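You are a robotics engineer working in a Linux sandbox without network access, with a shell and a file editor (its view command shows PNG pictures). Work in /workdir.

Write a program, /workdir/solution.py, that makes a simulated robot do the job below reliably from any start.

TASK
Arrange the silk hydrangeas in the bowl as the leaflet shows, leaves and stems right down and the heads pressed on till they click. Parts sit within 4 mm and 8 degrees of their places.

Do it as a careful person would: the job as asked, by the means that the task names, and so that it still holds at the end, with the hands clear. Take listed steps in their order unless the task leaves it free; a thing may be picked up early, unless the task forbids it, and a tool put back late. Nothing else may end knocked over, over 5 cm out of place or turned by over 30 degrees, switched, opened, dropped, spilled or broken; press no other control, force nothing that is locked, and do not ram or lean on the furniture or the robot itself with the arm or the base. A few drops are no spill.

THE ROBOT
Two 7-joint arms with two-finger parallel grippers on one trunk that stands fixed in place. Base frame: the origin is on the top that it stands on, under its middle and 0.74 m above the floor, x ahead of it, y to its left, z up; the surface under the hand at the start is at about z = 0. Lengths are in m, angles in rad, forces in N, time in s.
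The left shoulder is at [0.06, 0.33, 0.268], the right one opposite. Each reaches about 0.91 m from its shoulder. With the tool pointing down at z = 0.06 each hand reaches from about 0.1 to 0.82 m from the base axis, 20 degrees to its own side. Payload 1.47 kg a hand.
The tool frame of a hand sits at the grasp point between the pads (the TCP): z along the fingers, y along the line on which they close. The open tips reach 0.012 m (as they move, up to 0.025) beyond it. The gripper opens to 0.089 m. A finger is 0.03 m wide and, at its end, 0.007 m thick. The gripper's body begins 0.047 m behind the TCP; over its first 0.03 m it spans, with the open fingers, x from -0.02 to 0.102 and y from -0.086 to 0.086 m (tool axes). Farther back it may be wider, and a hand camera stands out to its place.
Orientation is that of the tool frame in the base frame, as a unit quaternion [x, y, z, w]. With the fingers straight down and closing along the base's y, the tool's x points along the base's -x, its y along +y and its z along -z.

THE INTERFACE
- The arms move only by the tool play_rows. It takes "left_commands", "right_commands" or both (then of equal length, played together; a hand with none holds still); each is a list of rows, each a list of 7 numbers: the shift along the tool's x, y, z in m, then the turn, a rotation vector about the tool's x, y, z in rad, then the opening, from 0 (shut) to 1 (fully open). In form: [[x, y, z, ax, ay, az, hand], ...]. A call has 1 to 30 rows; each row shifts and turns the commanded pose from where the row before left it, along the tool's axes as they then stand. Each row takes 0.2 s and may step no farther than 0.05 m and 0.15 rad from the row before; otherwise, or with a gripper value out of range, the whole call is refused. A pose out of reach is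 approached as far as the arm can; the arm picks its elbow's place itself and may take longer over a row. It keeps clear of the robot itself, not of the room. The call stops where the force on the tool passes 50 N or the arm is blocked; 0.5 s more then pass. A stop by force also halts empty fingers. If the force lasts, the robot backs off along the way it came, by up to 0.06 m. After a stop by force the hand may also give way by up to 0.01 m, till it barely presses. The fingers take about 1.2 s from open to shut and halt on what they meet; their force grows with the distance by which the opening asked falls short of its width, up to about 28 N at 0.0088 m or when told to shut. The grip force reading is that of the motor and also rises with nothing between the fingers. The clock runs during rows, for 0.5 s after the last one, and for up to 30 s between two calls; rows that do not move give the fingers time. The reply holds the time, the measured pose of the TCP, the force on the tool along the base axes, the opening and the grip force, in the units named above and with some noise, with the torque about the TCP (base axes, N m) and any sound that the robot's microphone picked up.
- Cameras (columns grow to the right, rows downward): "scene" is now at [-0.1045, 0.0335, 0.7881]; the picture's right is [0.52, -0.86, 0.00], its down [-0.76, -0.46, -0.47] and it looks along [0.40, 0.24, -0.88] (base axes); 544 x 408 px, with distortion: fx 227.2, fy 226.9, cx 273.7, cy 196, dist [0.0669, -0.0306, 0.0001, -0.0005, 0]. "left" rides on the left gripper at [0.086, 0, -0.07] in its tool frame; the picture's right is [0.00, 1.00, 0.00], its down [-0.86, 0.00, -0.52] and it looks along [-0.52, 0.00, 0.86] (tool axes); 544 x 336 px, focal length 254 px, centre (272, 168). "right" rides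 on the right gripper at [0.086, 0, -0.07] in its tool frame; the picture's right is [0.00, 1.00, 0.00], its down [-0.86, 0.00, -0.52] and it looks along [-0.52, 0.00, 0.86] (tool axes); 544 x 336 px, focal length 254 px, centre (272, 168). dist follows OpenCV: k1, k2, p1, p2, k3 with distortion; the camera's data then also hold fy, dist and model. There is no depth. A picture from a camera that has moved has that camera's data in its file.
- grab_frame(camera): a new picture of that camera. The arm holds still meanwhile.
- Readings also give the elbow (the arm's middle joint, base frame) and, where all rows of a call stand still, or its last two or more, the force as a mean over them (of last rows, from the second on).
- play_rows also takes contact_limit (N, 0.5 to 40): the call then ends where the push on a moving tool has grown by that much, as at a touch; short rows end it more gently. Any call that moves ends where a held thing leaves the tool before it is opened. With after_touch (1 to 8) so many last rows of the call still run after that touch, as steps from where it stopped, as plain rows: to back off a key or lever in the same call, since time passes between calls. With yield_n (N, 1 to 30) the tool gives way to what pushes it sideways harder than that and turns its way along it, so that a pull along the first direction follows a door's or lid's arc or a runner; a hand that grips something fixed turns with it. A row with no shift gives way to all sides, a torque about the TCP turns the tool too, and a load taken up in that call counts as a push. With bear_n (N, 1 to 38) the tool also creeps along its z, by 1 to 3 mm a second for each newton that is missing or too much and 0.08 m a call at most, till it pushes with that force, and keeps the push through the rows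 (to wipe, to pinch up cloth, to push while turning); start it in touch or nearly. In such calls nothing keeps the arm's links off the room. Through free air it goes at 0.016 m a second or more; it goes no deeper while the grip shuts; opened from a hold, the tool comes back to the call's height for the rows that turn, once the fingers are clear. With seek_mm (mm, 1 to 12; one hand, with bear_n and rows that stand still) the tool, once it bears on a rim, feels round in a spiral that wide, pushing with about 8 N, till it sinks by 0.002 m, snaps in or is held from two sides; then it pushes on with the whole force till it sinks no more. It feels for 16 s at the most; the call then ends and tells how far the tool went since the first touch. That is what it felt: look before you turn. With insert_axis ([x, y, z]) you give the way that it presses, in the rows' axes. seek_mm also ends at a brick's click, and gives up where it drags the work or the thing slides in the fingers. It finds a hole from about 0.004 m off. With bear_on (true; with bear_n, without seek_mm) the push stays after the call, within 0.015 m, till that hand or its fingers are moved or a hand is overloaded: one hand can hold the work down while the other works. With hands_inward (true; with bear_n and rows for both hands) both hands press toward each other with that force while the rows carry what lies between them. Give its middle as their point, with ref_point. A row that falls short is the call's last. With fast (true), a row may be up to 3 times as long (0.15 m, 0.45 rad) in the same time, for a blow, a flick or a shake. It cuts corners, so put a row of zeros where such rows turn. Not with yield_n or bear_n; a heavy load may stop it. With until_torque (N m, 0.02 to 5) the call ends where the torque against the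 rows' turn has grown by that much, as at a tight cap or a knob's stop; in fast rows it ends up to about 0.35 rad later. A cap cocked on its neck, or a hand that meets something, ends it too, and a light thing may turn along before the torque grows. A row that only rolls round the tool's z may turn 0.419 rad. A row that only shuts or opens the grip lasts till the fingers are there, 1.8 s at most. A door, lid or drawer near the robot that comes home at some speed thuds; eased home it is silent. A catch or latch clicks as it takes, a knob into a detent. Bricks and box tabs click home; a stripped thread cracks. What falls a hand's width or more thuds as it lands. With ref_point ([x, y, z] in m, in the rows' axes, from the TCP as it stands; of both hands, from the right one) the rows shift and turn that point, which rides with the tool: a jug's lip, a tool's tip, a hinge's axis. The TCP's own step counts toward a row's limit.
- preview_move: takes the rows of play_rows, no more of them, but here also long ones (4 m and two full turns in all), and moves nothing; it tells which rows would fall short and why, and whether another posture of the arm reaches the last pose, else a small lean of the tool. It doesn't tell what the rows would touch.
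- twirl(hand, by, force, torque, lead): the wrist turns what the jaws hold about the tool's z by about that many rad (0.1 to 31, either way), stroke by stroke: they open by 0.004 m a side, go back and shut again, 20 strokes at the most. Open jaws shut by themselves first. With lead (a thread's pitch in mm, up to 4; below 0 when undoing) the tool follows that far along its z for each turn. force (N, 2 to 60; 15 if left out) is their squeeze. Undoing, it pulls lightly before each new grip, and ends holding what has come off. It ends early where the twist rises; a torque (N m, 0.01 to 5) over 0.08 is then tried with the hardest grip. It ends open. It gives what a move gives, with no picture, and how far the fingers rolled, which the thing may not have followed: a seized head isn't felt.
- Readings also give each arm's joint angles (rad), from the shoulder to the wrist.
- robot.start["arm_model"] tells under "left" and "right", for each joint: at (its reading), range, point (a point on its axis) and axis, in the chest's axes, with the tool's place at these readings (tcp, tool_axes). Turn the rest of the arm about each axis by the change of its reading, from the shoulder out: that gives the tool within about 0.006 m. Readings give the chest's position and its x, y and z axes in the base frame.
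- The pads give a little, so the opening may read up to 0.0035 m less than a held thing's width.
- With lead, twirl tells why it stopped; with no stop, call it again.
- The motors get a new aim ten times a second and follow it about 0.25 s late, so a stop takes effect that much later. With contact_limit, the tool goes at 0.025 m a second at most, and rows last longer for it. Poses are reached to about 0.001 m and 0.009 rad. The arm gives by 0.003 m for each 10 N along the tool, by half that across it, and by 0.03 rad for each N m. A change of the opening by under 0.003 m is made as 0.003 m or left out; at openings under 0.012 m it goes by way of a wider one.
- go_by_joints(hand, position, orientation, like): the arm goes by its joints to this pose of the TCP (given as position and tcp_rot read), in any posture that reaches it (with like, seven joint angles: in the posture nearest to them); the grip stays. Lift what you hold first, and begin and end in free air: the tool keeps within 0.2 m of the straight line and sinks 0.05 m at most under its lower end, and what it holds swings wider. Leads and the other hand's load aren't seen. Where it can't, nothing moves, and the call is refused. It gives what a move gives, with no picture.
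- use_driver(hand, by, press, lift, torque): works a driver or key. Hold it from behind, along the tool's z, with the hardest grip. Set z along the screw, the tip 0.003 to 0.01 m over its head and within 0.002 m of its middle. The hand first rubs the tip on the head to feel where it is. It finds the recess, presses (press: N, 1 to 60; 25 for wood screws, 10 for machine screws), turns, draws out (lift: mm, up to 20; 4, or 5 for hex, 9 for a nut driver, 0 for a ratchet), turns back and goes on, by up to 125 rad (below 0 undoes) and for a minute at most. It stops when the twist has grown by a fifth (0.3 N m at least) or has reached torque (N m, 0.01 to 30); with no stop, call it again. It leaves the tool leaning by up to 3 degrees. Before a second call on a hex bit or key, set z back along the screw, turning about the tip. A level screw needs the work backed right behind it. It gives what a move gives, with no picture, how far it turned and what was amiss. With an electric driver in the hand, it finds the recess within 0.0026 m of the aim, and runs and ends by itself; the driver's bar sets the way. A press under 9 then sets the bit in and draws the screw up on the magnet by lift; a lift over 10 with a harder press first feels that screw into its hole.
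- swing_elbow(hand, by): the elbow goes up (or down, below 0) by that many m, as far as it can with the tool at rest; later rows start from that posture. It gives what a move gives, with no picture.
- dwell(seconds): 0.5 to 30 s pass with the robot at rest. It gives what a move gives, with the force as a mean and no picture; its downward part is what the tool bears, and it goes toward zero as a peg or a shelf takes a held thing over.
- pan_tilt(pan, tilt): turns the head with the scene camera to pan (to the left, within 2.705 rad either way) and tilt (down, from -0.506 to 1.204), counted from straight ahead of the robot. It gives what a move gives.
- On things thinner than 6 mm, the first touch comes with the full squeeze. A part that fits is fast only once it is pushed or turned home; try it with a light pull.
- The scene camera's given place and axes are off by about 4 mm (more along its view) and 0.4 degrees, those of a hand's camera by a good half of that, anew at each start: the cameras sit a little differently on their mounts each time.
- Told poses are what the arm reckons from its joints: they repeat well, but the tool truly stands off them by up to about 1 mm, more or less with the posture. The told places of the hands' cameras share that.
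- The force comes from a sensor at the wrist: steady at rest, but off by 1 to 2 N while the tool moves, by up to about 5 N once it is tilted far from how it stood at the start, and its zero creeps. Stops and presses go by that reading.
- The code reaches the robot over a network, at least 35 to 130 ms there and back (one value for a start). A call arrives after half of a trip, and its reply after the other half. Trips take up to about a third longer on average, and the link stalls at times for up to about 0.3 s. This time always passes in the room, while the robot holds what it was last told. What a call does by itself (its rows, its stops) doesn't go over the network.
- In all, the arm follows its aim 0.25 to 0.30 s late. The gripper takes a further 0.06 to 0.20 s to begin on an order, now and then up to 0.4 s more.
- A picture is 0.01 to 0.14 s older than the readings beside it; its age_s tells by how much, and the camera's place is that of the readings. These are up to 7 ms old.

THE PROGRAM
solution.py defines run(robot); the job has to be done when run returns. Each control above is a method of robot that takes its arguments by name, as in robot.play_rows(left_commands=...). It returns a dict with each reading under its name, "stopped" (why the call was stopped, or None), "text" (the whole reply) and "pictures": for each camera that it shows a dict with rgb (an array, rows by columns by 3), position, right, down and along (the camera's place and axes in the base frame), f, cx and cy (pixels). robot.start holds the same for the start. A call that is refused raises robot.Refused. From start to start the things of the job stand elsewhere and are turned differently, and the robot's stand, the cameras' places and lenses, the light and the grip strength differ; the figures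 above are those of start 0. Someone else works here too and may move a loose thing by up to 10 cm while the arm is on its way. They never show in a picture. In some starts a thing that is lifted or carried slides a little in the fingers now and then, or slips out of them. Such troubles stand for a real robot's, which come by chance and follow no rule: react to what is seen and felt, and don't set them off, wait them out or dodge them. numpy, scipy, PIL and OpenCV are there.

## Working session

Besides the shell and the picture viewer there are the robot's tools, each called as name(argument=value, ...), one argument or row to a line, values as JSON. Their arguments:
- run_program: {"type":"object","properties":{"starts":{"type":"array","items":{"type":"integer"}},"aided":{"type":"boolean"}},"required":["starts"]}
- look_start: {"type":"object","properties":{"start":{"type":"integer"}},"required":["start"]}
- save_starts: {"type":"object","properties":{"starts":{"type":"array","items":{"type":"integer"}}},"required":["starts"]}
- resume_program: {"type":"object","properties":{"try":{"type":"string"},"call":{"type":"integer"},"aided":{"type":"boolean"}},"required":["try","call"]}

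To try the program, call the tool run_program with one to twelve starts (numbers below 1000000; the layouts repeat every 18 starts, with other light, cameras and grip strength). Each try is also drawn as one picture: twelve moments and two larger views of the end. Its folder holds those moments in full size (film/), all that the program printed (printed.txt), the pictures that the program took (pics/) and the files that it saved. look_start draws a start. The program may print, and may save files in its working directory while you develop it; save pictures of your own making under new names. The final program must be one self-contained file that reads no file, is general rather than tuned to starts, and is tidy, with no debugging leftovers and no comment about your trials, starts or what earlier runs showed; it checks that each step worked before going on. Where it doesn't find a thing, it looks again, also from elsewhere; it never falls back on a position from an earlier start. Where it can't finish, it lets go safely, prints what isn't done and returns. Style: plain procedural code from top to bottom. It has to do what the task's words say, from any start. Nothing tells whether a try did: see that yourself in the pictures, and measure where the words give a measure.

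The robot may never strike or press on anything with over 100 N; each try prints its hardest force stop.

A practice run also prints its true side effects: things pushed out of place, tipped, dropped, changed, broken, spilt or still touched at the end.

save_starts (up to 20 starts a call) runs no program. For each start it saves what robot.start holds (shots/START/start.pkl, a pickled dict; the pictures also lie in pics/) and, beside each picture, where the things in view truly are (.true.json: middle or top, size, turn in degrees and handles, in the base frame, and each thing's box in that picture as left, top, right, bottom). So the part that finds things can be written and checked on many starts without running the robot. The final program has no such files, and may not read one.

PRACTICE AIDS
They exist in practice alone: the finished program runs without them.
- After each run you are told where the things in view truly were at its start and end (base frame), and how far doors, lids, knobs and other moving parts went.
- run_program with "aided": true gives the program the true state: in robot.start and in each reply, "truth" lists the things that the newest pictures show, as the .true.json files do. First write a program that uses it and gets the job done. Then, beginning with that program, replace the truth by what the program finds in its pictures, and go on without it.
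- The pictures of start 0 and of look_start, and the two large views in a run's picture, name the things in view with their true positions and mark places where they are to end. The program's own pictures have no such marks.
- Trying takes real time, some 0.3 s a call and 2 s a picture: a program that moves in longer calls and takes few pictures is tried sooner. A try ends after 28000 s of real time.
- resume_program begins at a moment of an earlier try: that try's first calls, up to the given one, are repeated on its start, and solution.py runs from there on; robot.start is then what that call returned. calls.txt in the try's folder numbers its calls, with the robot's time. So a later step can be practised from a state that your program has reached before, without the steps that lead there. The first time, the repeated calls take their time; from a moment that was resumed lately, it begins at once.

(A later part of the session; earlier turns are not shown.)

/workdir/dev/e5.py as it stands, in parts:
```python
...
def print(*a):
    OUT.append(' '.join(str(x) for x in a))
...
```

```bash
cd /workdir; f(){ sed 's/  */ /g; s/ c \[[^]]*\]//; s/ z 0.[0-9]*//' | cut -c1-130; }; echo 18; head -32 runs/007_start18/out.txt | f; echo 28; head -40 runs/007_start28/out.txt | grep -v -E "^  (free)" | f; grep -B4 -A3 "TEXT \['stopped" runs/007_start28/out.txt | f
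```

```text
18
leaf [419. -32. 74.]
 shut 72.6 rel [-56.2 0.3 33.6] tilt 5 op 0.0112 28.1 F [1.3, -2.5, 0.0] err [ 0.1 -1.4 0.9]
 up 74.4 rel [-56. 0.3 34.9] tilt 2 op 0.0112 27.8 F [-0.1, 0.2, 0.1] err [0.1 0.3 1.7]
 over 78.1 rel [-56.1 -0.2 34.2] tilt 2 op 0.0112 28.0 F [-0.3, 0.0, 0.3] err [-0.1 -0.4 1.2]
 in 79.6 rel [-55.9 -1.1 34. ] tilt 2 op 0.0112 27.8 F [0.4, -0.1, 1.0] err [ 0.4 -0. -6. ]
 free 82.2 rel [-31.4 103.4 167.7] tilt 179 op 0.0273 0.1 F [-0.1, 0.1, 0.2] err [0. 0. 0.]
leaf [419. -96. 74.]
 shut 88.9 rel [-56.4 0.6 33.4] tilt 5 op 0.0112 27.7 F [0.5, -2.7, 0.4] err [-0.8 -1.5 0.8]
 up 91.3 rel [-56.2 -0.2 33.4] tilt 2 op 0.0112 27.8 F [0.6, -0.3, 0.0] err [-0.9 -0.6 -0.5]
 over 95.0 rel [-56.5 0.4 33.9] tilt 1 op 0.0112 27.9 F [0.2, -0.1, 0.1] err [ 0.3 -0.5 0.9]
 in 96.5 rel [-56.7 0.1 33.7] tilt 0 op 0.0109 27.9 F [-0.4, 0.4, 1.0] err [ 0.6 -0.5 -6.3]
 free 99.1 rel [-44.2 21.5 153.6] tilt 179 op 0.0268 0.0 F [-0.1, -0.4, 0.1] err [0. 0. 0.]
leaf [307. 32. 74.]
 shut 105.4 rel [-55.4 -0.3 31.4] tilt 4 op 0.0112 28.0 F [0.4, -2.3, 0.5] err [ 0.3 -0.2 -0.2]
 up 107.3 rel [-55.2 -0.6 31.3] tilt 1 op 0.0112 27.4 F [-0.3, -0.1, 0.5] err [ 0.3 0.4 -0.8]
 over 110.7 rel [-55. -0.5 31.2] tilt 1 op 0.0112 27.9 F [-0.1, 0.0, 0.3] err [-1.1 0.8 -0.8]
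 in 112.2 rel [-55.7 -0.4 32.2] tilt 1 op 0.0112 27.9 F [0.0, -0.2, 0.9] err [ 0.1 0.1 -7.9]
 free 114.8 rel [-48.5 1.1 136.9] tilt 56 op 0.0268 0.1 F [0.0, -0.2, 0.2] err [0. 0. 0.]
leaf [307. -32. 74.]
 shut 121.9 rel [-56.2 0. 33.3] tilt 4 op 0.0112 27.4 F [0.5, -0.4, -0.3] err [-0.2 -0.2 1. ]
 up 123.6 rel [-56.3 0.3 33.6] tilt 2 op 0.0112 27.7 F [0.5, -0.4, 0.1] err [-0.9 0.1 0.9]
 over 128.5 rel [-56.9 -0.2 33.1] tilt 1 op 0.0112 27.6 F [-0.2, 0.0, 0.1] err [0.1 0.6 0.2]
 in 130.1 rel [-55.5 -0.1 34.7] tilt 3 op 0.0112 27.4 F [0.0, -0.1, 0.8] err [ 0.4 0.1 -3.2]
 free 132.6 rel [-47.7 1.4 141.4] tilt 56 op 0.0268 0.0 F [0.0, -0.2, 0.3] err [0. 0. 0.]
stem [402. 98. 118.]
 shut 140.8 rel [-8.7 1.9 47.5] tilt 3 op 0.0112 27.8 F [0.2, 0.2, 0.8] err [ 0.6 0.6 -0.5]
 up 142.3 rel [-9.2 1.8 47.7] tilt 3 op 0.0112 27.9 F [0.1, -0.4, 0.3] err [ 0.1 -0.5 -0.3]
 over 144.2 rel [-9.3 2.3 47.4] tilt 3 op 0.0112 28.3 F [0.2, -0.1, 0.4] err [0.2 0.5 0.4]
 in 145.7 rel [-9.1 1.9 47. ] tilt 3 op 0.0112 27.8 F [-0.1, -0.4, 0.9] err [ 1. 0.2 -6. ]
 free 148.3 rel [ 4.9 -2. 117. ] tilt 11 op 0.0268 0.0 F [0.3, -0.4, 0.3] err [0. 0. 0.]
stem [372. 98. 82.]
 shut 154.0 rel [-7. -0.1 30.7] tilt 1 op 0.0117 28.1 F [0.2, -0.2, 0.3] err [ 0.9 -1. 0.7]
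28
leaf [419. 32. 74.]
 shut 49.6 rel [-47.7 -0.3 33.2] tilt 4 op 0.0112 27.7 F [-0.8, -0.3, -0.2] err [-0.4 -0.4 0.1]
 up 51.2 rel [-47.5 -0.1 33.3] tilt 1 op 0.0112 28.0 F [-0.3, 0.1, -0.2] err [-0.5 -0.1 0.3]
 SEEN 53.9 ('flower bowl', (0.297, 0.288, 0.046)) -90.0
 over 53.9 rel [-47.7 -0.4 32.9] tilt 1 op 0.0112 27.5 F [-0.2, -0.6, -0.4] err [-0.5 -0.4 -0.1]
 in 56.5 rel [-47.9 -1. 32.5] tilt 1 op 0.0108 28.0 F [0.2, -1.3, 0.1] err [ 0.5 0.1 -26.4]
leaf [419. -32. 74.]
 shut 65.8 rel [-48.4 0.4 31.7] tilt 4 op 0.0108 27.7 F [0.2, -0.1, -0.3] err [ 0.3 0.1 -1.4]
 up 68.2 rel [-29.1 0.2 63.7] tilt 45 op 0.0112 27.9 F [-0.1, -0.1, -0.1] err [ 0. -1. -1.2]
 over 70.8 rel [-28. -1.3 64.3] tilt 45 op 0.0112 28.3 F [-0.2, -0.3, -0.3] err [ 0.2 -0.2 -0.6]
 SLIP [20.4 -1.7 32.6] None
 in 72.9 rel [-17.3 -0.5 67.1] tilt 60 op 0.0108 27.9 F [-0.2, -0.2, -0.4] err [ 1.5 -0.8 -18.8]
leaf [307. 32. 74.]
 SEEN 80.7 ('flower work board', (0.357, 0.288, 0.019)) -90.0
 shut 80.7 rel [-46.9 0.3 33.1] tilt 4 op 0.0112 27.3 F [-0.3, -0.1, 0.0] err [-1. 0. -0.4]
 up 82.3 rel [-47.1 0.5 33.3] tilt 1 op 0.0108 28.3 F [-0.1, -0.3, -0.8] err [-0.8 -0.8 0.2]
 over 85.5 rel [-46.8 -0.1 34.7] tilt 3 op 0.0108 27.9 F [-0.1, 0.0, -0.5] err [ 0.6 0.1 -0.2]
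 in 87.2 rel [-47.1 -0.2 34.7] tilt 3 op 0.0108 28.1 F [-0.3, 0.5, 1.1] err [ 1.6 -0.3 -8.3]
leaf [307. -32. 74.]
 shut 96.3 rel [-47.1 0.3 33.3] tilt 4 op 0.0108 28.0 F [0.1, 0.1, 0.0] err [-0.8 0.1 -0.2]
 up 97.9 rel [-47. 0.1 33.4] tilt 1 op 0.0108 27.7 F [0.1, 0.0, -0.3] err [0.1 0. 0.2]
 over 102.7 rel [-47.3 0.4 32.6] tilt 0 op 0.0108 27.8 F [-0.1, -0.3, -0.3] err [0.1 0.3 0.6]
 in 105.2 rel [-47.7 0.2 33.4] tilt 1 op 0.0108 27.5 F [0.0, -0.1, 0.5] err [ 0.6 0.2 -26.6]
leaf [307. -96. 74.]
 shut 115.9 rel [-45.9 0.9 33.1] tilt 4 op 0.0108 28.3 F [0.0, -0.6, 0.3] err [-2.2 0.6 -0.1]
 up 117.5 rel [-27.8 -1.4 62. ] tilt 41 op 0.0112 24.4 F [0.0, -0.5, -0.6] err [-2.5 0.4 -0.9]
 over 120.7 rel [-27.2 -0.6 63.1] tilt 41 op 0.0112 28.4 F [-0.3, -0.1, 0.2] err [-0.4 1.4 0.1]
 SLIP [18.7 -1.6 30. ] None
 in 122.8 rel [-17.2 0.7 66.5] tilt 56 op 0.0112 27.6 F [-0.1, -0.3, -0.2] err [ 1.2 -0.6 -17.5]
stem [402. 98. 118.]
 shut 131.5 rel [-0.4 0.8 47.5] tilt 0 op 0.0116 27.8 F [-0.1, -0.5, 0.0] err [ 0.5 0.7 -0.5]
 up 132.9 rel [-0.9 0.8 47.9] tilt 0 op 0.0116 28.0 F [-0.3, -0.2, 0.0] err [ 0. -0.2 -0.1]
 over 134.8 rel [ 0.2 -0.8 47.2] tilt 0 op 0.0116 28.1 F [0.2, -0.6, 0.4] err [-0.1 -0.2 0.2]
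 in 137.5 rel [-0.6 -0. 47.4] tilt 0 op 0.0116 27.8 F [-0.3, -0.7, 0.4] err [ 0.4 0.3 -33.6]
 in 182.0 rel [ 0.5 -0.8 29. ] tilt 2 op 0.0116 27.7 F [0.4, -0.4, 0.8] err [ 0.6 -0.3 -34. ]
 free 184.4 rel [ 0.5 -0.3 89. ] tilt 0 op 0.026 0.1 F [0.1, -0.2, 0.1] err [0. 0. 0.]
stem [282. 98. 82.]
 shut 190.3 rel [ 0. -0. 29.8] tilt 0 op 0.0116 28.1 F [-0.2, -0.4, 0.2] err [-0.1 -0.1 -0.2]
 TEXT ['stopped in row 5 (left hand): the held thing left the tool; the commanded pose is now the measured one']
 up 192.1 rel [ -0.3 -0.7 141.3] tilt 0 op 0.0 21.7 F [0.2, -0.1, 0.6] err [ -0.3 0.3 -16.7]
 over 192.1 rel [ -0.3 -0.7 141.3] tilt 0 op 0.0 21.7 F [0.2, -0.1, 0.6] err [ -0.3 0.3 -16.7]
 SLIP [ -0.3 -0.7 111.5] stopped in row 5 (left hand): the held thing left the tool; the commanded pose is now the measured one
```

```bash
cd /workdir; python3 - <<'E'
import re,glob,numpy as np
np.set_printoptions(precision=1,suppress=True)
for d in sorted(glob.glob('runs/007*')):
    cur=None; out=[]
    for l in open(d+'/out.txt'):
        if re.match('(leaf|stem|head) ',l): cur=dict(name=l.split()[0]); out.append(cur)
        m=re.match(r'  (\w+) ([\d.]+) z ([\d.]+) rel \[([^\]]*)\] tilt (\d+) c \[([^\]]*)\] op ([\d.]+) ([\d.]+)',l)
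        if m: cur[m[1]]=(np.array(m[4].split(),float),int(m[5]),float(m[7]),float(m[8]),float(m[6].split(',')[2]))
    s=''
    for i,c in enumerate(out):
        a=c['shut']
        for k in('up','over'):
            b=c[k]; dd=b[0]-a[0]
            if 1.9<np.linalg.norm(dd)<60 or abs(b[1]-a[1])>2 and np.linalg.norm(dd)<60: s+=f"\n    {i} {c['name']} {k} {dd} tilt {a[1]}->{b[1]} op {a[2]}->{b[2]} end z {c.get('free',[0]*5)[4]}"; a=b
    print(d,'gripF',out[0]['shut'][3],s)
E
```

```text
runs/007_start18 gripF 28.1 
    0 leaf up [0.2 0.  1.3] tilt 5->2 op 0.0112->0.0112 end z 0.022
    1 leaf up [ 0.2 -0.8  0. ] tilt 5->2 op 0.0112->0.0112 end z 0.036
    2 leaf up [ 0.2 -0.3 -0.1] tilt 4->1 op 0.0112->0.0112 end z 0.051
    3 leaf over [-0.7 -0.2 -0.2] tilt 4->1 op 0.0112->0.0112 end z 0.051
runs/007_start22 gripF 28.0 
    0 leaf up [ 0.4 -0.4  0.8] tilt 4->1 op 0.0108->0.0108 end z 0.074
    1 leaf up [ 0.   0.6 -0.3] tilt 4->1 op 0.0108->0.0108 end z 0.074
    2 leaf up [0.3 0.1 0.1] tilt 4->0 op 0.0108->0.0108 end z 0.074
    3 leaf up [ 0.3  0.3 -0.7] tilt 4->1 op 0.0112->0.0108 end z 0.074
    4 leaf up [0.8 0.2 0.2] tilt 4->1 op 0.0108->0.0108 end z 0.074
runs/007_start23 gripF 27.8 
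    0 leaf up [0.5 0.4 0.5] tilt 4->0 op 0.0109->0.0109 end z 0.074
    1 leaf up [1.  0.  1.7] tilt 4->1 op 0.0109->0.0109 end z 0.074
    2 leaf up [ 1.1 -0.5  1. ] tilt 4->1 op 0.0109->0.0109 end z 0.074
    3 leaf up [1.1 0.  0.2] tilt 4->1 op 0.0109->0.0109 end z 0.074
    3 leaf over [1.  1.7 0.2] tilt 1->1 op 0.0109->0.0109 end z 0.074
    4 leaf up [ 0.9 -0.3  0.2] tilt 4->1 op 0.0112->0.0112 end z 0.074
runs/007_start24 gripF 28.0 
    0 leaf up [-0.3 -0.3 -0.2] tilt 4->0 op 0.0109->0.0109 end z 0.074
    1 leaf up [ 0.2 -0.1  0. ] tilt 4->1 op 0.0109->0.0109 end z 0.074
    2 leaf up [ 0.7  0.6 -0.2] tilt 4->1 op 0.0112->0.0109 end z 0.074
runs/007_start25 gripF 28.0 
    0 leaf up [0.6 0.9 0.8] tilt 4->1 op 0.0109->0.0109 end z 0.074
    1 leaf up [ 0.4  0.8 -0.1] tilt 4->1 op 0.0112->0.0112 end z 0.074
    2 leaf up [ 0.1  0.4 -0.4] tilt 4->1 op 0.0112->0.0112 end z 0.074
    3 leaf up [0.6 0.7 0.6] tilt 4->1 op 0.0112->0.0112 end z 0.074
    4 leaf up [ 0.3 -0.4 -0.2] tilt 4->1 op 0.0109->0.0109 end z 0.074
runs/007_start26 gripF 27.6 
    0 leaf up [-0.3  0.  -0.1] tilt 4->0 op 0.0107->0.0107 end z 0.074
    1 leaf up [0.6 0.7 0.1] tilt 4->1 op 0.0107->0.0107 end z 0.074
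    2 leaf up [ 0.8 -1.   0.1] tilt 4->1 op 0.0113->0.0113 end z 0.074
    3 leaf up [ 0.2 -0.6  0.9] tilt 4->1 op 0.0107->0.0107 end z 0.074
runs/007_start27 gripF 27.7 
    0 leaf up [-0.2  0.3  0.8] tilt 4->1 op 0.0112->0.0112 end z 0.074
    1 leaf up [-0.5  0.6  0. ] tilt 4->1 op 0.0112->0.0112 end z 0.074
    2 leaf up [ 0.6 -0.2  0.5] tilt 4->1 op 0.0112->0.0112 end z 0.074
    3 leaf up [-0.1  0.6  0.2] tilt 4->1 op 0.0112->0.0112 end z 0.074
    4 leaf up [ 0.4 -0.4  0.1] tilt 4->1 op 0.0109->0.0109 end z 0.074
runs/007_start28 gripF 27.7 
    0 leaf up [0.2 0.2 0.1] tilt 4->1 op 0.0112->0.0112 end z 0.074
    1 leaf up [19.3 -0.2 32. ] tilt 4->45 op 0.0108->0.0112 end z 0.047
    1 leaf over [ 1.1 -1.5  0.6] tilt 45->45 op 0.0112->0.0112 end z 0.047
    2 leaf up [-0.2  0.2  0.2] tilt 4->1 op 0.0112->0.0108 end z 0.049
    3 leaf up [ 0.1 -0.2  0.1] tilt 4->1 op 0.0108->0.0108 end z 0.074
    4 leaf up [18.1 -2.3 28.9] tilt 4->41 op 0.0108->0.0112 end z 0.051
    14 head over [-0.  -0.5  3.8] tilt 1->0 op 0.0504->0.0504 end z 0.129
runs/007_start29 gripF 27.9 
    0 leaf up [-0.1  0.4  0.1] tilt 4->1 op 0.0106->0.0106 end z 0.074
    1 leaf up [0.  0.2 0.3] tilt 4->1 op 0.0106->0.0106 end z 0.074
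    2 leaf up [0.8 0.3 0.6] tilt 4->0 op 0.0106->0.0106 end z 0.074
    3 leaf up [16.1 -1.3 29.5] tilt 4->38 op 0.0106->0.0106 end z 0.051
    4 leaf up [-0.3  0.3 -0.2] tilt 4->0 op 0.0106->0.0106 end z 0.074
runs/007_start30 gripF 27.9 
    0 leaf up [ 1.  -0.1  3. ] tilt 4->4 op 0.011->0.0106 end z 0.022
    1 leaf up [14.2  1.6 26. ] tilt 4->34 op 0.011->0.011 end z 0.036
    2 leaf up [-0.3 -0.1  0.1] tilt 4->1 op 0.011->0.011 end z 0.074
    3 leaf up [1.1 0.8 2.4] tilt 4->3 op 0.0106->0.0106 end z 0.078
    3 leaf over [ 1.  -0.7  2.3] tilt 3->7 op 0.0106->0.0106 end z 0.078
    4 leaf up [-0.5  0.4  0.2] tilt 4->1 op 0.011->0.011 end z 0.074
runs/007_start31 gripF 26.0 
    0 leaf up [-0.2  1.1  0.2] tilt 4->1 op 0.0108->0.0108 end z 0.074
    1 leaf up [0.1 0.5 0. ] tilt 4->1 op 0.0112->0.0112 end z 0.074
    2 leaf up [ 0.2 -0.2 -0.5] tilt 4->0 op 0.0108->0.0108 end z 0.074
    3 leaf up [ 0.4 -0.4  0.9] tilt 4->1 op 0.0112->0.0112 end z 0.08
    4 leaf up [ 0.7  0.3 -0.5] tilt 4->0 op 0.0108->0.0108 end z 0.074
runs/007_start33 gripF 27.9 
    0 leaf up [ 0.2 -0.6  1. ] tilt 4->0 op 0.0108->0.0108 end z 0.074
    1 leaf up [ 0.6 -0.1 -0.5] tilt 4->0 op 0.0108->0.0108 end z 0.074
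    2 leaf up [1.1 0.7 0.3] tilt 4->0 op 0.0108->0.0108 end z 0.074
    3 leaf up [0.6 1.  0.1] tilt 4->1 op 0.0113->0.0113 end z 0.074
    4 leaf up [1.1 0.9 0. ] tilt 4->0 op 0.0108->0.0108 end z 0.074
```

```bash
cd /workdir; ls -la . dev runs | head -120
```

```text
.:
total 40
drwxr-xr-x  7 agent agent 4096 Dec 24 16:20 .
drwxr-xr-x 22 root  root  4096 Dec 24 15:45 ..
drwxr-xr-x  2 agent agent 4096 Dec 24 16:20 dev
drwxr-xr-x  2 agent agent 4096 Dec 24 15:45 pics
drwxr-xr-x 22 agent agent 4096 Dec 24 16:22 runs
drwxr-xr-x 20 agent agent 4096 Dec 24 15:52 shots
-rw-r--r--  1 agent agent 7855 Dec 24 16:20 solution.py
drwxr-xr-x  3 agent agent 4096 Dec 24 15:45 start0

dev:
total 22876
drwxr-xr-x 2 agent agent    4096 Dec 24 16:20 .
drwxr-xr-x 7 agent agent    4096 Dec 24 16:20 ..
-rw-r--r-- 1 agent agent     293 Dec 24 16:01 c004.pkl
-rw-r--r-- 1 agent agent    2661 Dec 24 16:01 calib0.py
-rw-r--r-- 1 agent agent     875 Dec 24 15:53 e1.py
-rw-r--r-- 1 agent agent    1534 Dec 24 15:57 e2.py
-rw-r--r-- 1 agent agent    3701 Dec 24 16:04 e3.py
-rw-r--r-- 1 agent agent    1941 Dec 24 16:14 e4.py
-rw-r--r-- 1 agent agent    4746 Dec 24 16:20 e5.py
-rw-r--r-- 1 agent agent    1728 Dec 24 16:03 kin0.py
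-rw-r--r-- 1 agent agent    3144 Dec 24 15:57 lib0.py
-rw-r--r-- 1 agent agent    3109 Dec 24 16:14 lib1.py
-rw-r--r-- 1 agent agent 2504776 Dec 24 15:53 m_left_0.png
-rw-r--r-- 1 agent agent 2524861 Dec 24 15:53 m_left_1.png
-rw-r--r-- 1 agent agent 2673982 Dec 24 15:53 m_right_0.png
-rw-r--r-- 1 agent agent 2566555 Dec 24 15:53 m_right_1.png
-rw-r--r-- 1 agent agent 2826251 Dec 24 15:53 m_scene_0.png
-rw-r--r-- 1 agent agent 2970703 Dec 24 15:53 m_scene_1.png
-rw-r--r-- 1 agent agent     475 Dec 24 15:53 mont.py
-rw-r--r-- 1 agent agent     683 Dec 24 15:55 mv.py
-rw-r--r-- 1 agent agent    2213 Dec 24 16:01 ortho.py
-rw-r--r-- 1 agent agent 3863339 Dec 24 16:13 v.png
-rw-r--r-- 1 agent agent 3410190 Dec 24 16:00 v2.png

runs:
total 88
drwxr-xr-x 22 agent agent 4096 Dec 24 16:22 .
drwxr-xr-x  7 agent agent 4096 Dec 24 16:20 ..
drwxr-xr-x  3 agent agent 4096 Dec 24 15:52 002_start1
drwxr-xr-x  4 agent agent 4096 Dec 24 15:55 003_start1
drwxr-xr-x  4 agent agent 4096 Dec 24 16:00 004_start0
drwxr-xr-x  4 agent agent 4096 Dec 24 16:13 005_start1
drwxr-xr-x  4 agent agent 4096 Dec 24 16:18 006_start14
drwxr-xr-x  4 agent agent 4096 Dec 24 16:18 006_start16
drwxr-xr-x  4 agent agent 4096 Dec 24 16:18 006_start2
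drwxr-xr-x  4 agent agent 4096 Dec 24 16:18 006_start3
drwxr-xr-x  4 agent agent 4096 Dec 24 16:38 007_start18
drwxr-xr-x  4 agent agent 4096 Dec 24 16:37 007_start22
drwxr-xr-x  4 agent agent 4096 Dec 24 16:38 007_start23
drwxr-xr-x  4 agent agent 4096 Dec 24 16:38 007_start24
drwxr-xr-x  4 agent agent 4096 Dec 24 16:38 007_start25
drwxr-xr-x  4 agent agent 4096 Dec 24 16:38 007_start26
drwxr-xr-x  4 agent agent 4096 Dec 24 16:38 007_start27
drwxr-xr-x  4 agent agent 4096 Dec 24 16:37 007_start28
drwxr-xr-x  4 agent agent 4096 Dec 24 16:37 007_start29
drwxr-xr-x  4 agent agent 4096 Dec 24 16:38 007_start30
drwxr-xr-x  4 agent agent 4096 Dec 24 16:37 007_start31
drwxr-xr-x  4 agent agent 4096 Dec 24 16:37 007_start33
```

```bash
cd /workdir; cat dev/lib1.py dev/e5.py dev/calib0.py dev/ortho.py dev/kin0.py dev/mv.py
```

```text
import numpy as np, cv2, time, pickle
from scipy.spatial.transform import Rotation as Rot
np.set_printoptions(precision=1, suppress=True, linewidth=200)
DOWN = np.array([[-1., 0, 0], [0, 1, 0], [0, 0, -1]])
CAM_AT = np.array([0.086, 0, -0.07])
S = {}
LOG = []
WALL = {}
def rz(a): return Rot.from_euler('z', a, degrees=True).as_matrix()
def ry(a): return Rot.from_euler('y', a, degrees=True).as_matrix()
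def rx(a): return Rot.from_euler('x', a, degrees=True).as_matrix()
def pose(h):
    r = S['r']
    return np.array(r[h + '_position']), Rot.from_quat(r[h + '_tcp_rot']).as_matrix()
def begin(robot):
    S['robot'] = robot; S['r'] = robot.start
    S['grip'] = {h: 1.0 for h in ('left', 'right')}
    S['yaw'] = {'left': 0., 'right': 0.}
    S['cmd'] = {h: pose(h) for h in ('left', 'right')}
def rows_to(p0, R0, p1, R1, g, step=0.045, turn=0.14, spin=0.):
    Rs = rz(spin) @ R0
    rv = Rot.from_matrix(Rs.T @ R1).as_rotvec()
    n = int(max(1, np.ceil(np.linalg.norm(p1 - p0) / step), np.ceil((np.linalg.norm(rv) + abs(np.radians(spin))) / turn)))
    rows = []; R = R0
    for i in range(1, n + 1):
        Rn = rz(spin * i / n) @ R0 @ Rot.from_rotvec(rv * i / n).as_matrix()
        rows.append([*(R.T @ (p1 - p0) / n), *Rot.from_matrix(R.T @ Rn).as_rotvec(), g])
        R = Rn
    return [[float(v) for v in r] for r in rows]
def play(h, rows, **kw):
    for i in range(0, len(rows), 30):
        t0 = time.time(); s0 = S['r']['t']
        r = S['robot'].play_rows(**{h + '_commands': rows[i:i + 30]}, **kw)
        w = WALL.setdefault(' '.join(kw) or 'plain', np.zeros(3)); w += [1, time.time() - t0, r['t'] - s0]
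        S['r'] = r
        extra = [l[:150] for l in r['text'].split('\n') if not l.startswith(('t:', 'left', 'right', 'chest', 'head pan')) and 'as much as was asked' not in l]
        if extra: print('   TEXT', extra)
        if r['stopped']: break
    return r
def path(h, pts, **kw):
    rows = []; p0, R0 = S['cmd'][h]
    for w in pts:
        p = np.array(w['p'], float); yaw = w.get('yaw', S['yaw'][h])
        R = rz(yaw) @ ry(-w.get('tilt', 0)) @ rx(w.get('roll', 0)) @ DOWN
        S['grip'][h] = w.get('g', S['grip'][h])
        rows += rows_to(p0, R0, p, R, S['grip'][h], w.get('step', 0.048), 0.145, yaw - S['yaw'][h])
        p0, R0, S['yaw'][h] = p, R, yaw
    r = play(h, rows, **kw)
    S['cmd'][h] = (p0, R0)
    return r
def err(h):
    p, R = pose(h); q, Q = S['cmd'][h]
    return (p - q) * 1000
def snap(c, tag=''):
    t0 = time.time()
    r = S['robot'].grab_frame(camera=c)
    w = WALL.setdefault('pic', np.zeros(3)); w += [1, time.time() - t0, 0]
    LOG.append(dict(cam=c, tag=tag, pic=r['pictures'][c], truth=r.get('truth'), read={k: v for k, v in S['r'].items() if k not in ('pictures', 'truth', 'text')}))
    return r
def save():
    pickle.dump(LOG, open('log.pkl', 'wb'))
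def view(h, at, dist, yaw, pitch, tag='', via=()):
    tilt = 58.9 - pitch
    R = rz(yaw) @ ry(-tilt) @ DOWN
    along = R @ np.array([-0.5165, 0, 0.8563])
    path(h, list(via) + [dict(p=np.array(at) - dist * along - R @ CAM_AT, yaw=yaw, tilt=tilt)])
    return snap(h, tag)
import builtins
OUT = []
def print(*a):
    OUT.append(' '.join(str(x) for x in a))
KNOWN = []
def track(r):
    for t in r.get('truth') or []:
        if 'yaw' not in t: continue
        if any(k in t['name'] for k in ('bowl', 'board', 'leaflet')):
            key = (t['name'], tuple(t['centre']))
            if key not in KNOWN:
                KNOWN.append(key); print('  SEEN', r.get('t'), key, t['yaw'])

def rel(h, name, tag):
    r = S['r']; p, R = pose(h); track(r)
    T = [t for t in r['truth'] if name in t['name'] and t['name'] != 'leaflet']
    t = min(T, key=lambda t: np.linalg.norm(t['centre'] - p))
    print('  %s %.1f z %.4f rel' % (tag, r['t'], p[2]), R.T @ (t['centre'] - p) * 1000, 'tilt', t['tilt'], 'c', t['centre'], 'op', r[h + '_opening'], r[h + '_grip_force'], 'F', r[h + '_force'], 'err', err(h))
    return R.T @ (t['centre'] - p), t

def resync(h, g):
    play(h, [[0, 0, 0, 0, 0, 0, g]])
    S['cmd'][h] = pose(h); S['grip'][h] = g

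def one(h, name, src, g, dst, yaw, depth, force, tilt=0, yaw0=-180):
    print(name, src * 1000)
    path(h, [dict(p=(*src[:2], 0.21), yaw=yaw0, g=g), dict(p=src + np.array([0, 0, 0.05]), tilt=tilt)])
    snap(h, name + ' pre')
    path(h, [dict(p=src, step=0.02, tilt=tilt), dict(p=src, g=0, tilt=tilt)])
    a, t = rel(h, name, 'shut')
    r = path(h, [dict(p=src + np.array([0, 0, 0.03]), step=0.015, tilt=tilt), dict(p=(*src[:2], 0.21))])
    b, t = rel(h, name, 'up')
    if not r['stopped']:
        r = path(h, [dict(p=(*dst[:2], 0.21), yaw=yaw), dict(p=dst)])
    snap(h, name + ' over')
    b, t = rel(h, name, 'over')
    if np.linalg.norm(a - b) > 0.0025 or r['stopped']: print('  SLIP', (b - a) * 1000, r['stopped'])
    if r['stopped']:
        resync(h, g)
        S['yaw'][h] = yaw
        p, R = pose(h); y = np.degrees(np.arctan2(-R[1, 0], -R[0, 0])); S['yaw'][h] = y - 360 if y > -20 else y
        path(h, [dict(p=(p[0], p[1], 0.22))]); snap(h, 'lost'); snap('scene', 'lost'); rel(h, name, 'lost')
        return False
    n = int(depth / 0.004)
    play(h, [[0, 0, depth / n, 0, 0, 0, 0]] * n, contact_limit=force)
    b, t = rel(h, name, 'in')
    play(h, [[0, 0, 0, 0, 0, 0, g]] + [[0, 0, -0.03, 0, 0, 0, g]] * 2)
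    resync(h, g)
    rel(h, name, 'free')
    p, R = pose(h); S['cmd'][h] = (p, R)
    path(h, [dict(p=(p[0], p[1], 0.21))])
    return True

def ring(r, a, z): return np.array([0.297 + r * np.cos(np.radians(a)), 0.2875 + r * np.sin(np.radians(a)), z])

def job(robot):
    begin(robot)
    B = (0.297, 0.2875, 0.074)
    path('left', [dict(p=(0.35, 0.58, 0.28), yaw=-40)])
    view('right', (0.37, -0.05, 0.02), 0.34, -90, 80, 'survey')
    leaves = [t for t in snap('scene', 'survey')['truth'] if t['name'] == 'hydrangea leaf']
    view('right', B, 0.2, -30, 70, 'bowl'); view('right', B, 0.17, -120, 59, 'bowl'); view('right', B, 0.22, -210, 59, 'bowl')
    view('right', (0.37, -0.05, 0.02), 0.3, -180, 70, 'survey', via=[dict(p=(0.35, 0.1, 0.25))])
    for t in leaves:
        if t['tilt'] != 4:
            for yaw in (-270, -180, -90, 0):
                view('right', t['centre'], 0.2, yaw, 55, 'loose')
            path('right', [dict(p=(0.35, -0.1, 0.25), yaw=0)])
    path('right', [dict(p=(0.3, -0.36, 0.3))])
    view('left', (0.32, 0.583, 0.05), 0.26, -40, 80, 'heads')
    view('left', B, 0.2, -60, 70, 'bowl'); view('left', B, 0.17, -150, 59, 'bowl'); view('left', B, 0.18, -260, 50, 'bowl')
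    h = 'left'
    path(h, [dict(p=(0.3, 0.25, 0.22))])
    racked = [t for t in leaves if t['tilt'] == 4]
    for t, a in zip(racked, (-210, -150, -270, -330, -90, -30)):
        one(h, 'leaf', np.array([t['centre'][0] + 0.046, t['centre'][1], 0.074]), 0.3, ring(0.0717 - 0.002, a, 0.136), a, 0.032, 10, tilt=-3.5)
    ok = {}
    one(h, 'stem', np.array([0.402, 0.098, 0.118]), 0.3, ring(0, 0, 0.18), -180, 0.04, 6)
    for x, a in zip((0.372, 0.342, 0.312, 0.282, 0.252, 0.222), (180, 120, 240, 60, 300, 0)):
        ok[a] = one(h, 'stem', np.array([x, 0.098, 0.082]), 0.3, ring(0.06, a, 0.144), {180: -180, 120: -240, 240: -120, 60: -120, 300: -240, 0: -180}[a], 0.04, 6)
    for (x, y), a in zip([(0.322, 0.503), (0.322, 0.663), (0.242, 0.663), (0.402, 0.583), (0.242, 0.503), (0.242, 0.583)], (180, 60, 300, 0, 120, 240)):
        one(h, 'head', np.array([x, y, 0.066]), 0.75, ring(0.06, a, 0.163), {180: -180, 120: -150, 240: -210, 60: -210, 300: -150, 0: -90}[a], 0.028, 22, yaw0=-135)
    one(h, 'head', np.array([0.322, 0.583, 0.066]), 0.75, ring(0, 0, 0.199), -180, 0.028, 22, yaw0=-135)
    view('left', B, 0.3, -180, 70, 'end')

def run(robot):
    try: job(robot)
    except Exception as e:
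        import traceback; print(traceback.format_exc())
    print(WALL)
    open('out.txt', 'w').write('\n'.join(OUT))
    save()
import pickle, numpy as np, cv2, sys
from scipy.spatial.transform import Rotation as Rot
from scipy.optimize import least_squares
np.set_printoptions(precision=4, suppress=True, linewidth=160)
def camR(p): return np.array([p['right'],p['down'],p['along']]).T
def corrected(p,c):
    R=camR(p); return np.array(p['position'])+R@c[:3], R@Rot.from_rotvec(c[3:6]).as_matrix()
def proj(p,X,c=np.zeros(6)):
    t,R=corrected(p,c); q=(X-t)@R
    return np.stack([q[...,0]/q[...,2]*p['f']+p['cx'],q[...,1]/q[...,2]*p['f']+p['cy']],-1)
def model(b):
    a=np.radians(np.arange(6)*60)+b[3]
    P=[[0,0]]+[[b[4]*np.cos(t),b[4]*np.sin(t)] for t in a]+[[b[5]*np.cos(t+np.pi/6),b[5]*np.sin(t+np.pi/6)] for t in a]
    return np.c_[np.array(P)+b[:2],np.full(13,b[2])]
def detect(p,X,c,z):
    out=[]
    g=p['rgb'][...,1].astype(np.float32)
    for x in X:
        ctr=x[:2].copy()
        for it in range(3):
            s=np.arange(-48,49)*0.00025
            G=np.stack([*np.meshgrid(ctr[0]+s,ctr[1]+s,indexing='ij'),np.full((97,97),z)],-1)
            uv=proj(p,G,c).astype(np.float32)
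            im=cv2.remap(g,uv[...,0],uv[...,1],cv2.INTER_LINEAR)
            bg=np.percentile(im,60); lo=np.percentile(im,3)
            m=(im<lo+0.55*(bg-lo)).astype(np.uint8)
            n,lab,st,ce=cv2.connectedComponentsWithStats(m)
            k=1+np.argmax(st[1:,4]/(1+np.hypot(*(ce[1:]-48).T)/10))
            ctr=ctr+(ce[k][::-1]-48)*0.00025
        rect=cv2.minAreaRect(np.argwhere(lab==k).astype(np.float32))
        out.append([*proj(p,np.r_[ctr,z],c),*sorted(np.array(rect[1])*0.25)])
    return np.array(out)
if __name__=='__main__':
  L=pickle.load(open('runs/004_start0/log.pkl','rb'))
  for l in L[:2]:
    p=l['pic']; r=l['read']; h=l['cam']
    Rt=Rot.from_quat(r[h+'_tcp_rot']).as_matrix()
    print(Rt.T@(p['position']-r[h+'_position']), Rt.T@camR(p), p['f'])
  V=[l for l in L if l['tag']=='bowl']
  b=np.array([0.297,0.288,0.075,0,0.06,0.073]); C={'left':np.zeros(6),'right':np.zeros(6)}
  for it in range(3):
    obs=[detect(l['pic'],model(b),C[l['cam']],b[2]) for l in V]
    def res(x):
        c={'left':x[6:12],'right':x[12:18]}
        return np.concatenate([(proj(l['pic'],model(x[:6]),c[l['cam']])-o[:,:2]).ravel() for l,o in zip(V,obs)]+[x[6:].reshape(2,2,3)[:,0].ravel()/0.003*0.5,x[6:].reshape(2,2,3)[:,1].ravel()/0.005*0.5])
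    s=least_squares(res,np.r_[b,C['left'],C['right']],loss='soft_l1',f_scale=0.5)
    b=s.x[:6]; C={'left':s.x[6:12],'right':s.x[12:18]}
    r=s.fun[:-12].reshape(len(V),13,2)
    print(b,C); print(np.sqrt((r**2).mean((1,2))), r.mean(1).T)
  print(np.median(np.array(obs)[:,:,2:],0))
  pickle.dump(C,open('dev/c004.pkl','wb'))
import sys; sys.path.insert(0,'dev')
from calib0 import *
def ortho(p,c,o,u,v,ur,vr,res=0.0002,grid=0.01):
    """image of plane o+a*u+b*v"""
    a=np.arange(ur[0],ur[1],res); b=np.arange(vr[1],vr[0],-res)
    G=np.array(o)+a[None,:,None]*np.array(u)+b[:,None,None]*np.array(v)
    uv=proj(p,G,c).astype(np.float32)
    im=cv2.remap(p['rgb'],uv[...,0],uv[...,1],cv2.INTER_CUBIC)[...,::-1].copy()
    im=np.clip((im/255.)**0.7*255,0,255).astype(np.uint8)
    for t in np.arange(np.ceil(ur[0]/grid)*grid,ur[1],grid):
        x=int(round((t-ur[0])/res)); im[::4,min(x,im.shape[1]-1)]=(0,0,255); cv2.putText(im,'%d'%round(t*1000),(x+2,12),0,0.4,(0,255,255))
    for t in np.arange(np.ceil(vr[0]/grid)*grid,vr[1],grid):
        y=int(round((vr[1]-t)/res)); im[min(y,im.shape[0]-1),::4]=(0,0,255); cv2.putText(im,'%d'%round(t*1000),(2,y-2),0,0.4,(0,255,255))
    return im
def stack(ims,cols):
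    H=max(i.shape[0] for i in ims); W=max(i.shape[1] for i in ims)
    ims=[cv2.copyMakeBorder(i,0,H-i.shape[0]+3,0,W-i.shape[1]+3,0) for i in ims]
    while len(ims)%cols: ims.append(np.zeros_like(ims[0]))
    return np.vstack([np.hstack(ims[i:i+cols]) for i in range(0,len(ims),cols)])
if __name__=='__main__':
    L=pickle.load(open('runs/004_start0/log.pkl','rb')); C=pickle.load(open('dev/c004.pkl','rb'))
    V=[l for l in L if l['tag']=='leaf']; c=C['right']
    ims=[ortho(V[4]['pic'],c,(0,-0.096,0),(1,0,0),(0,0,1),(0.315,0.44),(0.005,0.075)),
         ortho(V[3]['pic'],c,(0,-0.096,0),(1,0,0),(0,0,1),(0.315,0.44),(0.005,0.075)),
         ortho(V[1]['pic'],c,(0,0,0.058),(1,0,0),(0,1,0),(0.315,0.44),(-0.067,0.003)),
         ortho(V[2]['pic'],c,(0.421,0,0),(0,1,0),(0,0,1),(-0.11,0.015),(0.005,0.075)),
         ortho(V[1]['pic'],c,(0,0,0.032),(1,0,0),(0,1,0),(0.285,0.41),(-0.125,-0.055)),
         ortho(V[3]['pic'],c,(0,0,0.032),(1,0,0),(0,1,0),(0.285,0.41),(-0.125,-0.055)),]
    V=[l for l in L if l['tag']=='stem']; c=C['left']
    ims+=[ortho(V[0]['pic'],c,(0,0.098,0),(1,0,0),(0,0,1),(0.3,0.425),(0.025,0.125),res=0.00025)]
    V=[l for l in L if l['tag']=='head']; c=C['left']
    ims+=[ortho(V[2]['pic'],c,(0,0.583,0),(1,0,0),(0,0,1),(0.34,0.465),(0.01,0.085))]
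    cv2.imwrite('dev/v.png',stack(ims,2))
import pickle, numpy as np
from scipy.spatial.transform import Rotation as Rot
from scipy.optimize import least_squares
np.set_printoptions(precision=2, suppress=True, linewidth=160)
d=pickle.load(open('shots/0/start.pkl','rb'))
DOWN = np.array([[-1., 0, 0], [0, 1, 0], [0, 0, -1]])
def rz(a): return Rot.from_euler('z', a, degrees=True).as_matrix()
def fk(h,q):
    m=d['arm_model'][h]; R=np.eye(3); t=np.zeros(3); pts=[]
    Rs=Rot.from_rotvec(np.array(m['axis'])*(np.array(q)-m['at'])[:,None]).as_matrix()
    for p,Rj in zip(np.array(m['point']),Rs):
        pts.append(R@p+t); t=t+R@(p-Rj@p); R=R@Rj
    c=np.array([0,0,0.268])
    return R@m['tcp']+t+c, R@np.array(m['tool_axes']).T, np.array(pts)+c
def ik(h,p,R,q0):
    m=d['arm_model'][h]; lo,hi=np.array(m['range']).T
    def f(q):
        a,B,_=fk(h,q)
        return np.r_[(a-p)*100,Rot.from_matrix(B@R.T).as_rotvec()*20,0.1*q[2],0.1*q[4]]
    s=least_squares(f,np.clip(q0,lo+.06,hi-.06),bounds=(lo+0.05,hi-0.05))
    return s.x,np.linalg.norm(s.fun[:6])
if __name__=='__main__':
  for h in('left','right'):
    for k in range(6):
        th=-30-60*k
        p=np.r_[np.array([0.297,0.287])+0.072*np.array([np.cos(np.radians(th)),np.sin(np.radians(th))]),0.12]
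        best=[]
        for j7 in(-2,0,2):
          for j3 in (0.1,-1,1):
            q,e=ik(h,p,rz(th)@DOWN,np.array([0,-.5,j3,2.5,0,1,j7]) if h=='left' else np.array([1.2,.8,j3,1,0,1,j7])); best.append((e+0.01*abs(q[2]),e,tuple(q)))
        _,e,q=min(best); print(h,th,p,round(e,3),np.array(q),fk(h,q)[2][3])
  for z in (0.12,0.15,0.2,0.25):
    for r in (0.17,0.18,0.2,0.22,0.24):
        q,e=ik('left',np.array([0.06+r,0.33,z]),rz(-180)@DOWN,np.array([0,-.5,0.0,2.5,0,1,0])); print(z,r,round(e,3),q)
import sys, cv2, numpy as np
# usage: mv.py out scale cols rot files...
out, sc, cols, rot = sys.argv[1], float(sys.argv[2]), int(sys.argv[3]), int(sys.argv[4])
ims=[]
for f in sys.argv[5:]:
    im=cv2.imread(f)
    if rot: im=im[::-1,::-1].copy()
    im=cv2.resize(im,None,fx=sc,fy=sc,interpolation=cv2.INTER_CUBIC)
    cv2.putText(im,f.split('/')[-1][:-4],(5,18),0,0.6,(0,255,255),2)
    ims.append(im)
H=max(i.shape[0] for i in ims); W=max(i.shape[1] for i in ims)
ims=[cv2.copyMakeBorder(i,0,H-i.shape[0],0,W-i.shape[1],0) for i in ims]
while len(ims)%cols: ims.append(np.zeros_like(ims[0]))
cv2.imwrite(out,np.vstack([np.hstack(ims[i:i+cols]) for i in range(0,len(ims),cols)]))
```

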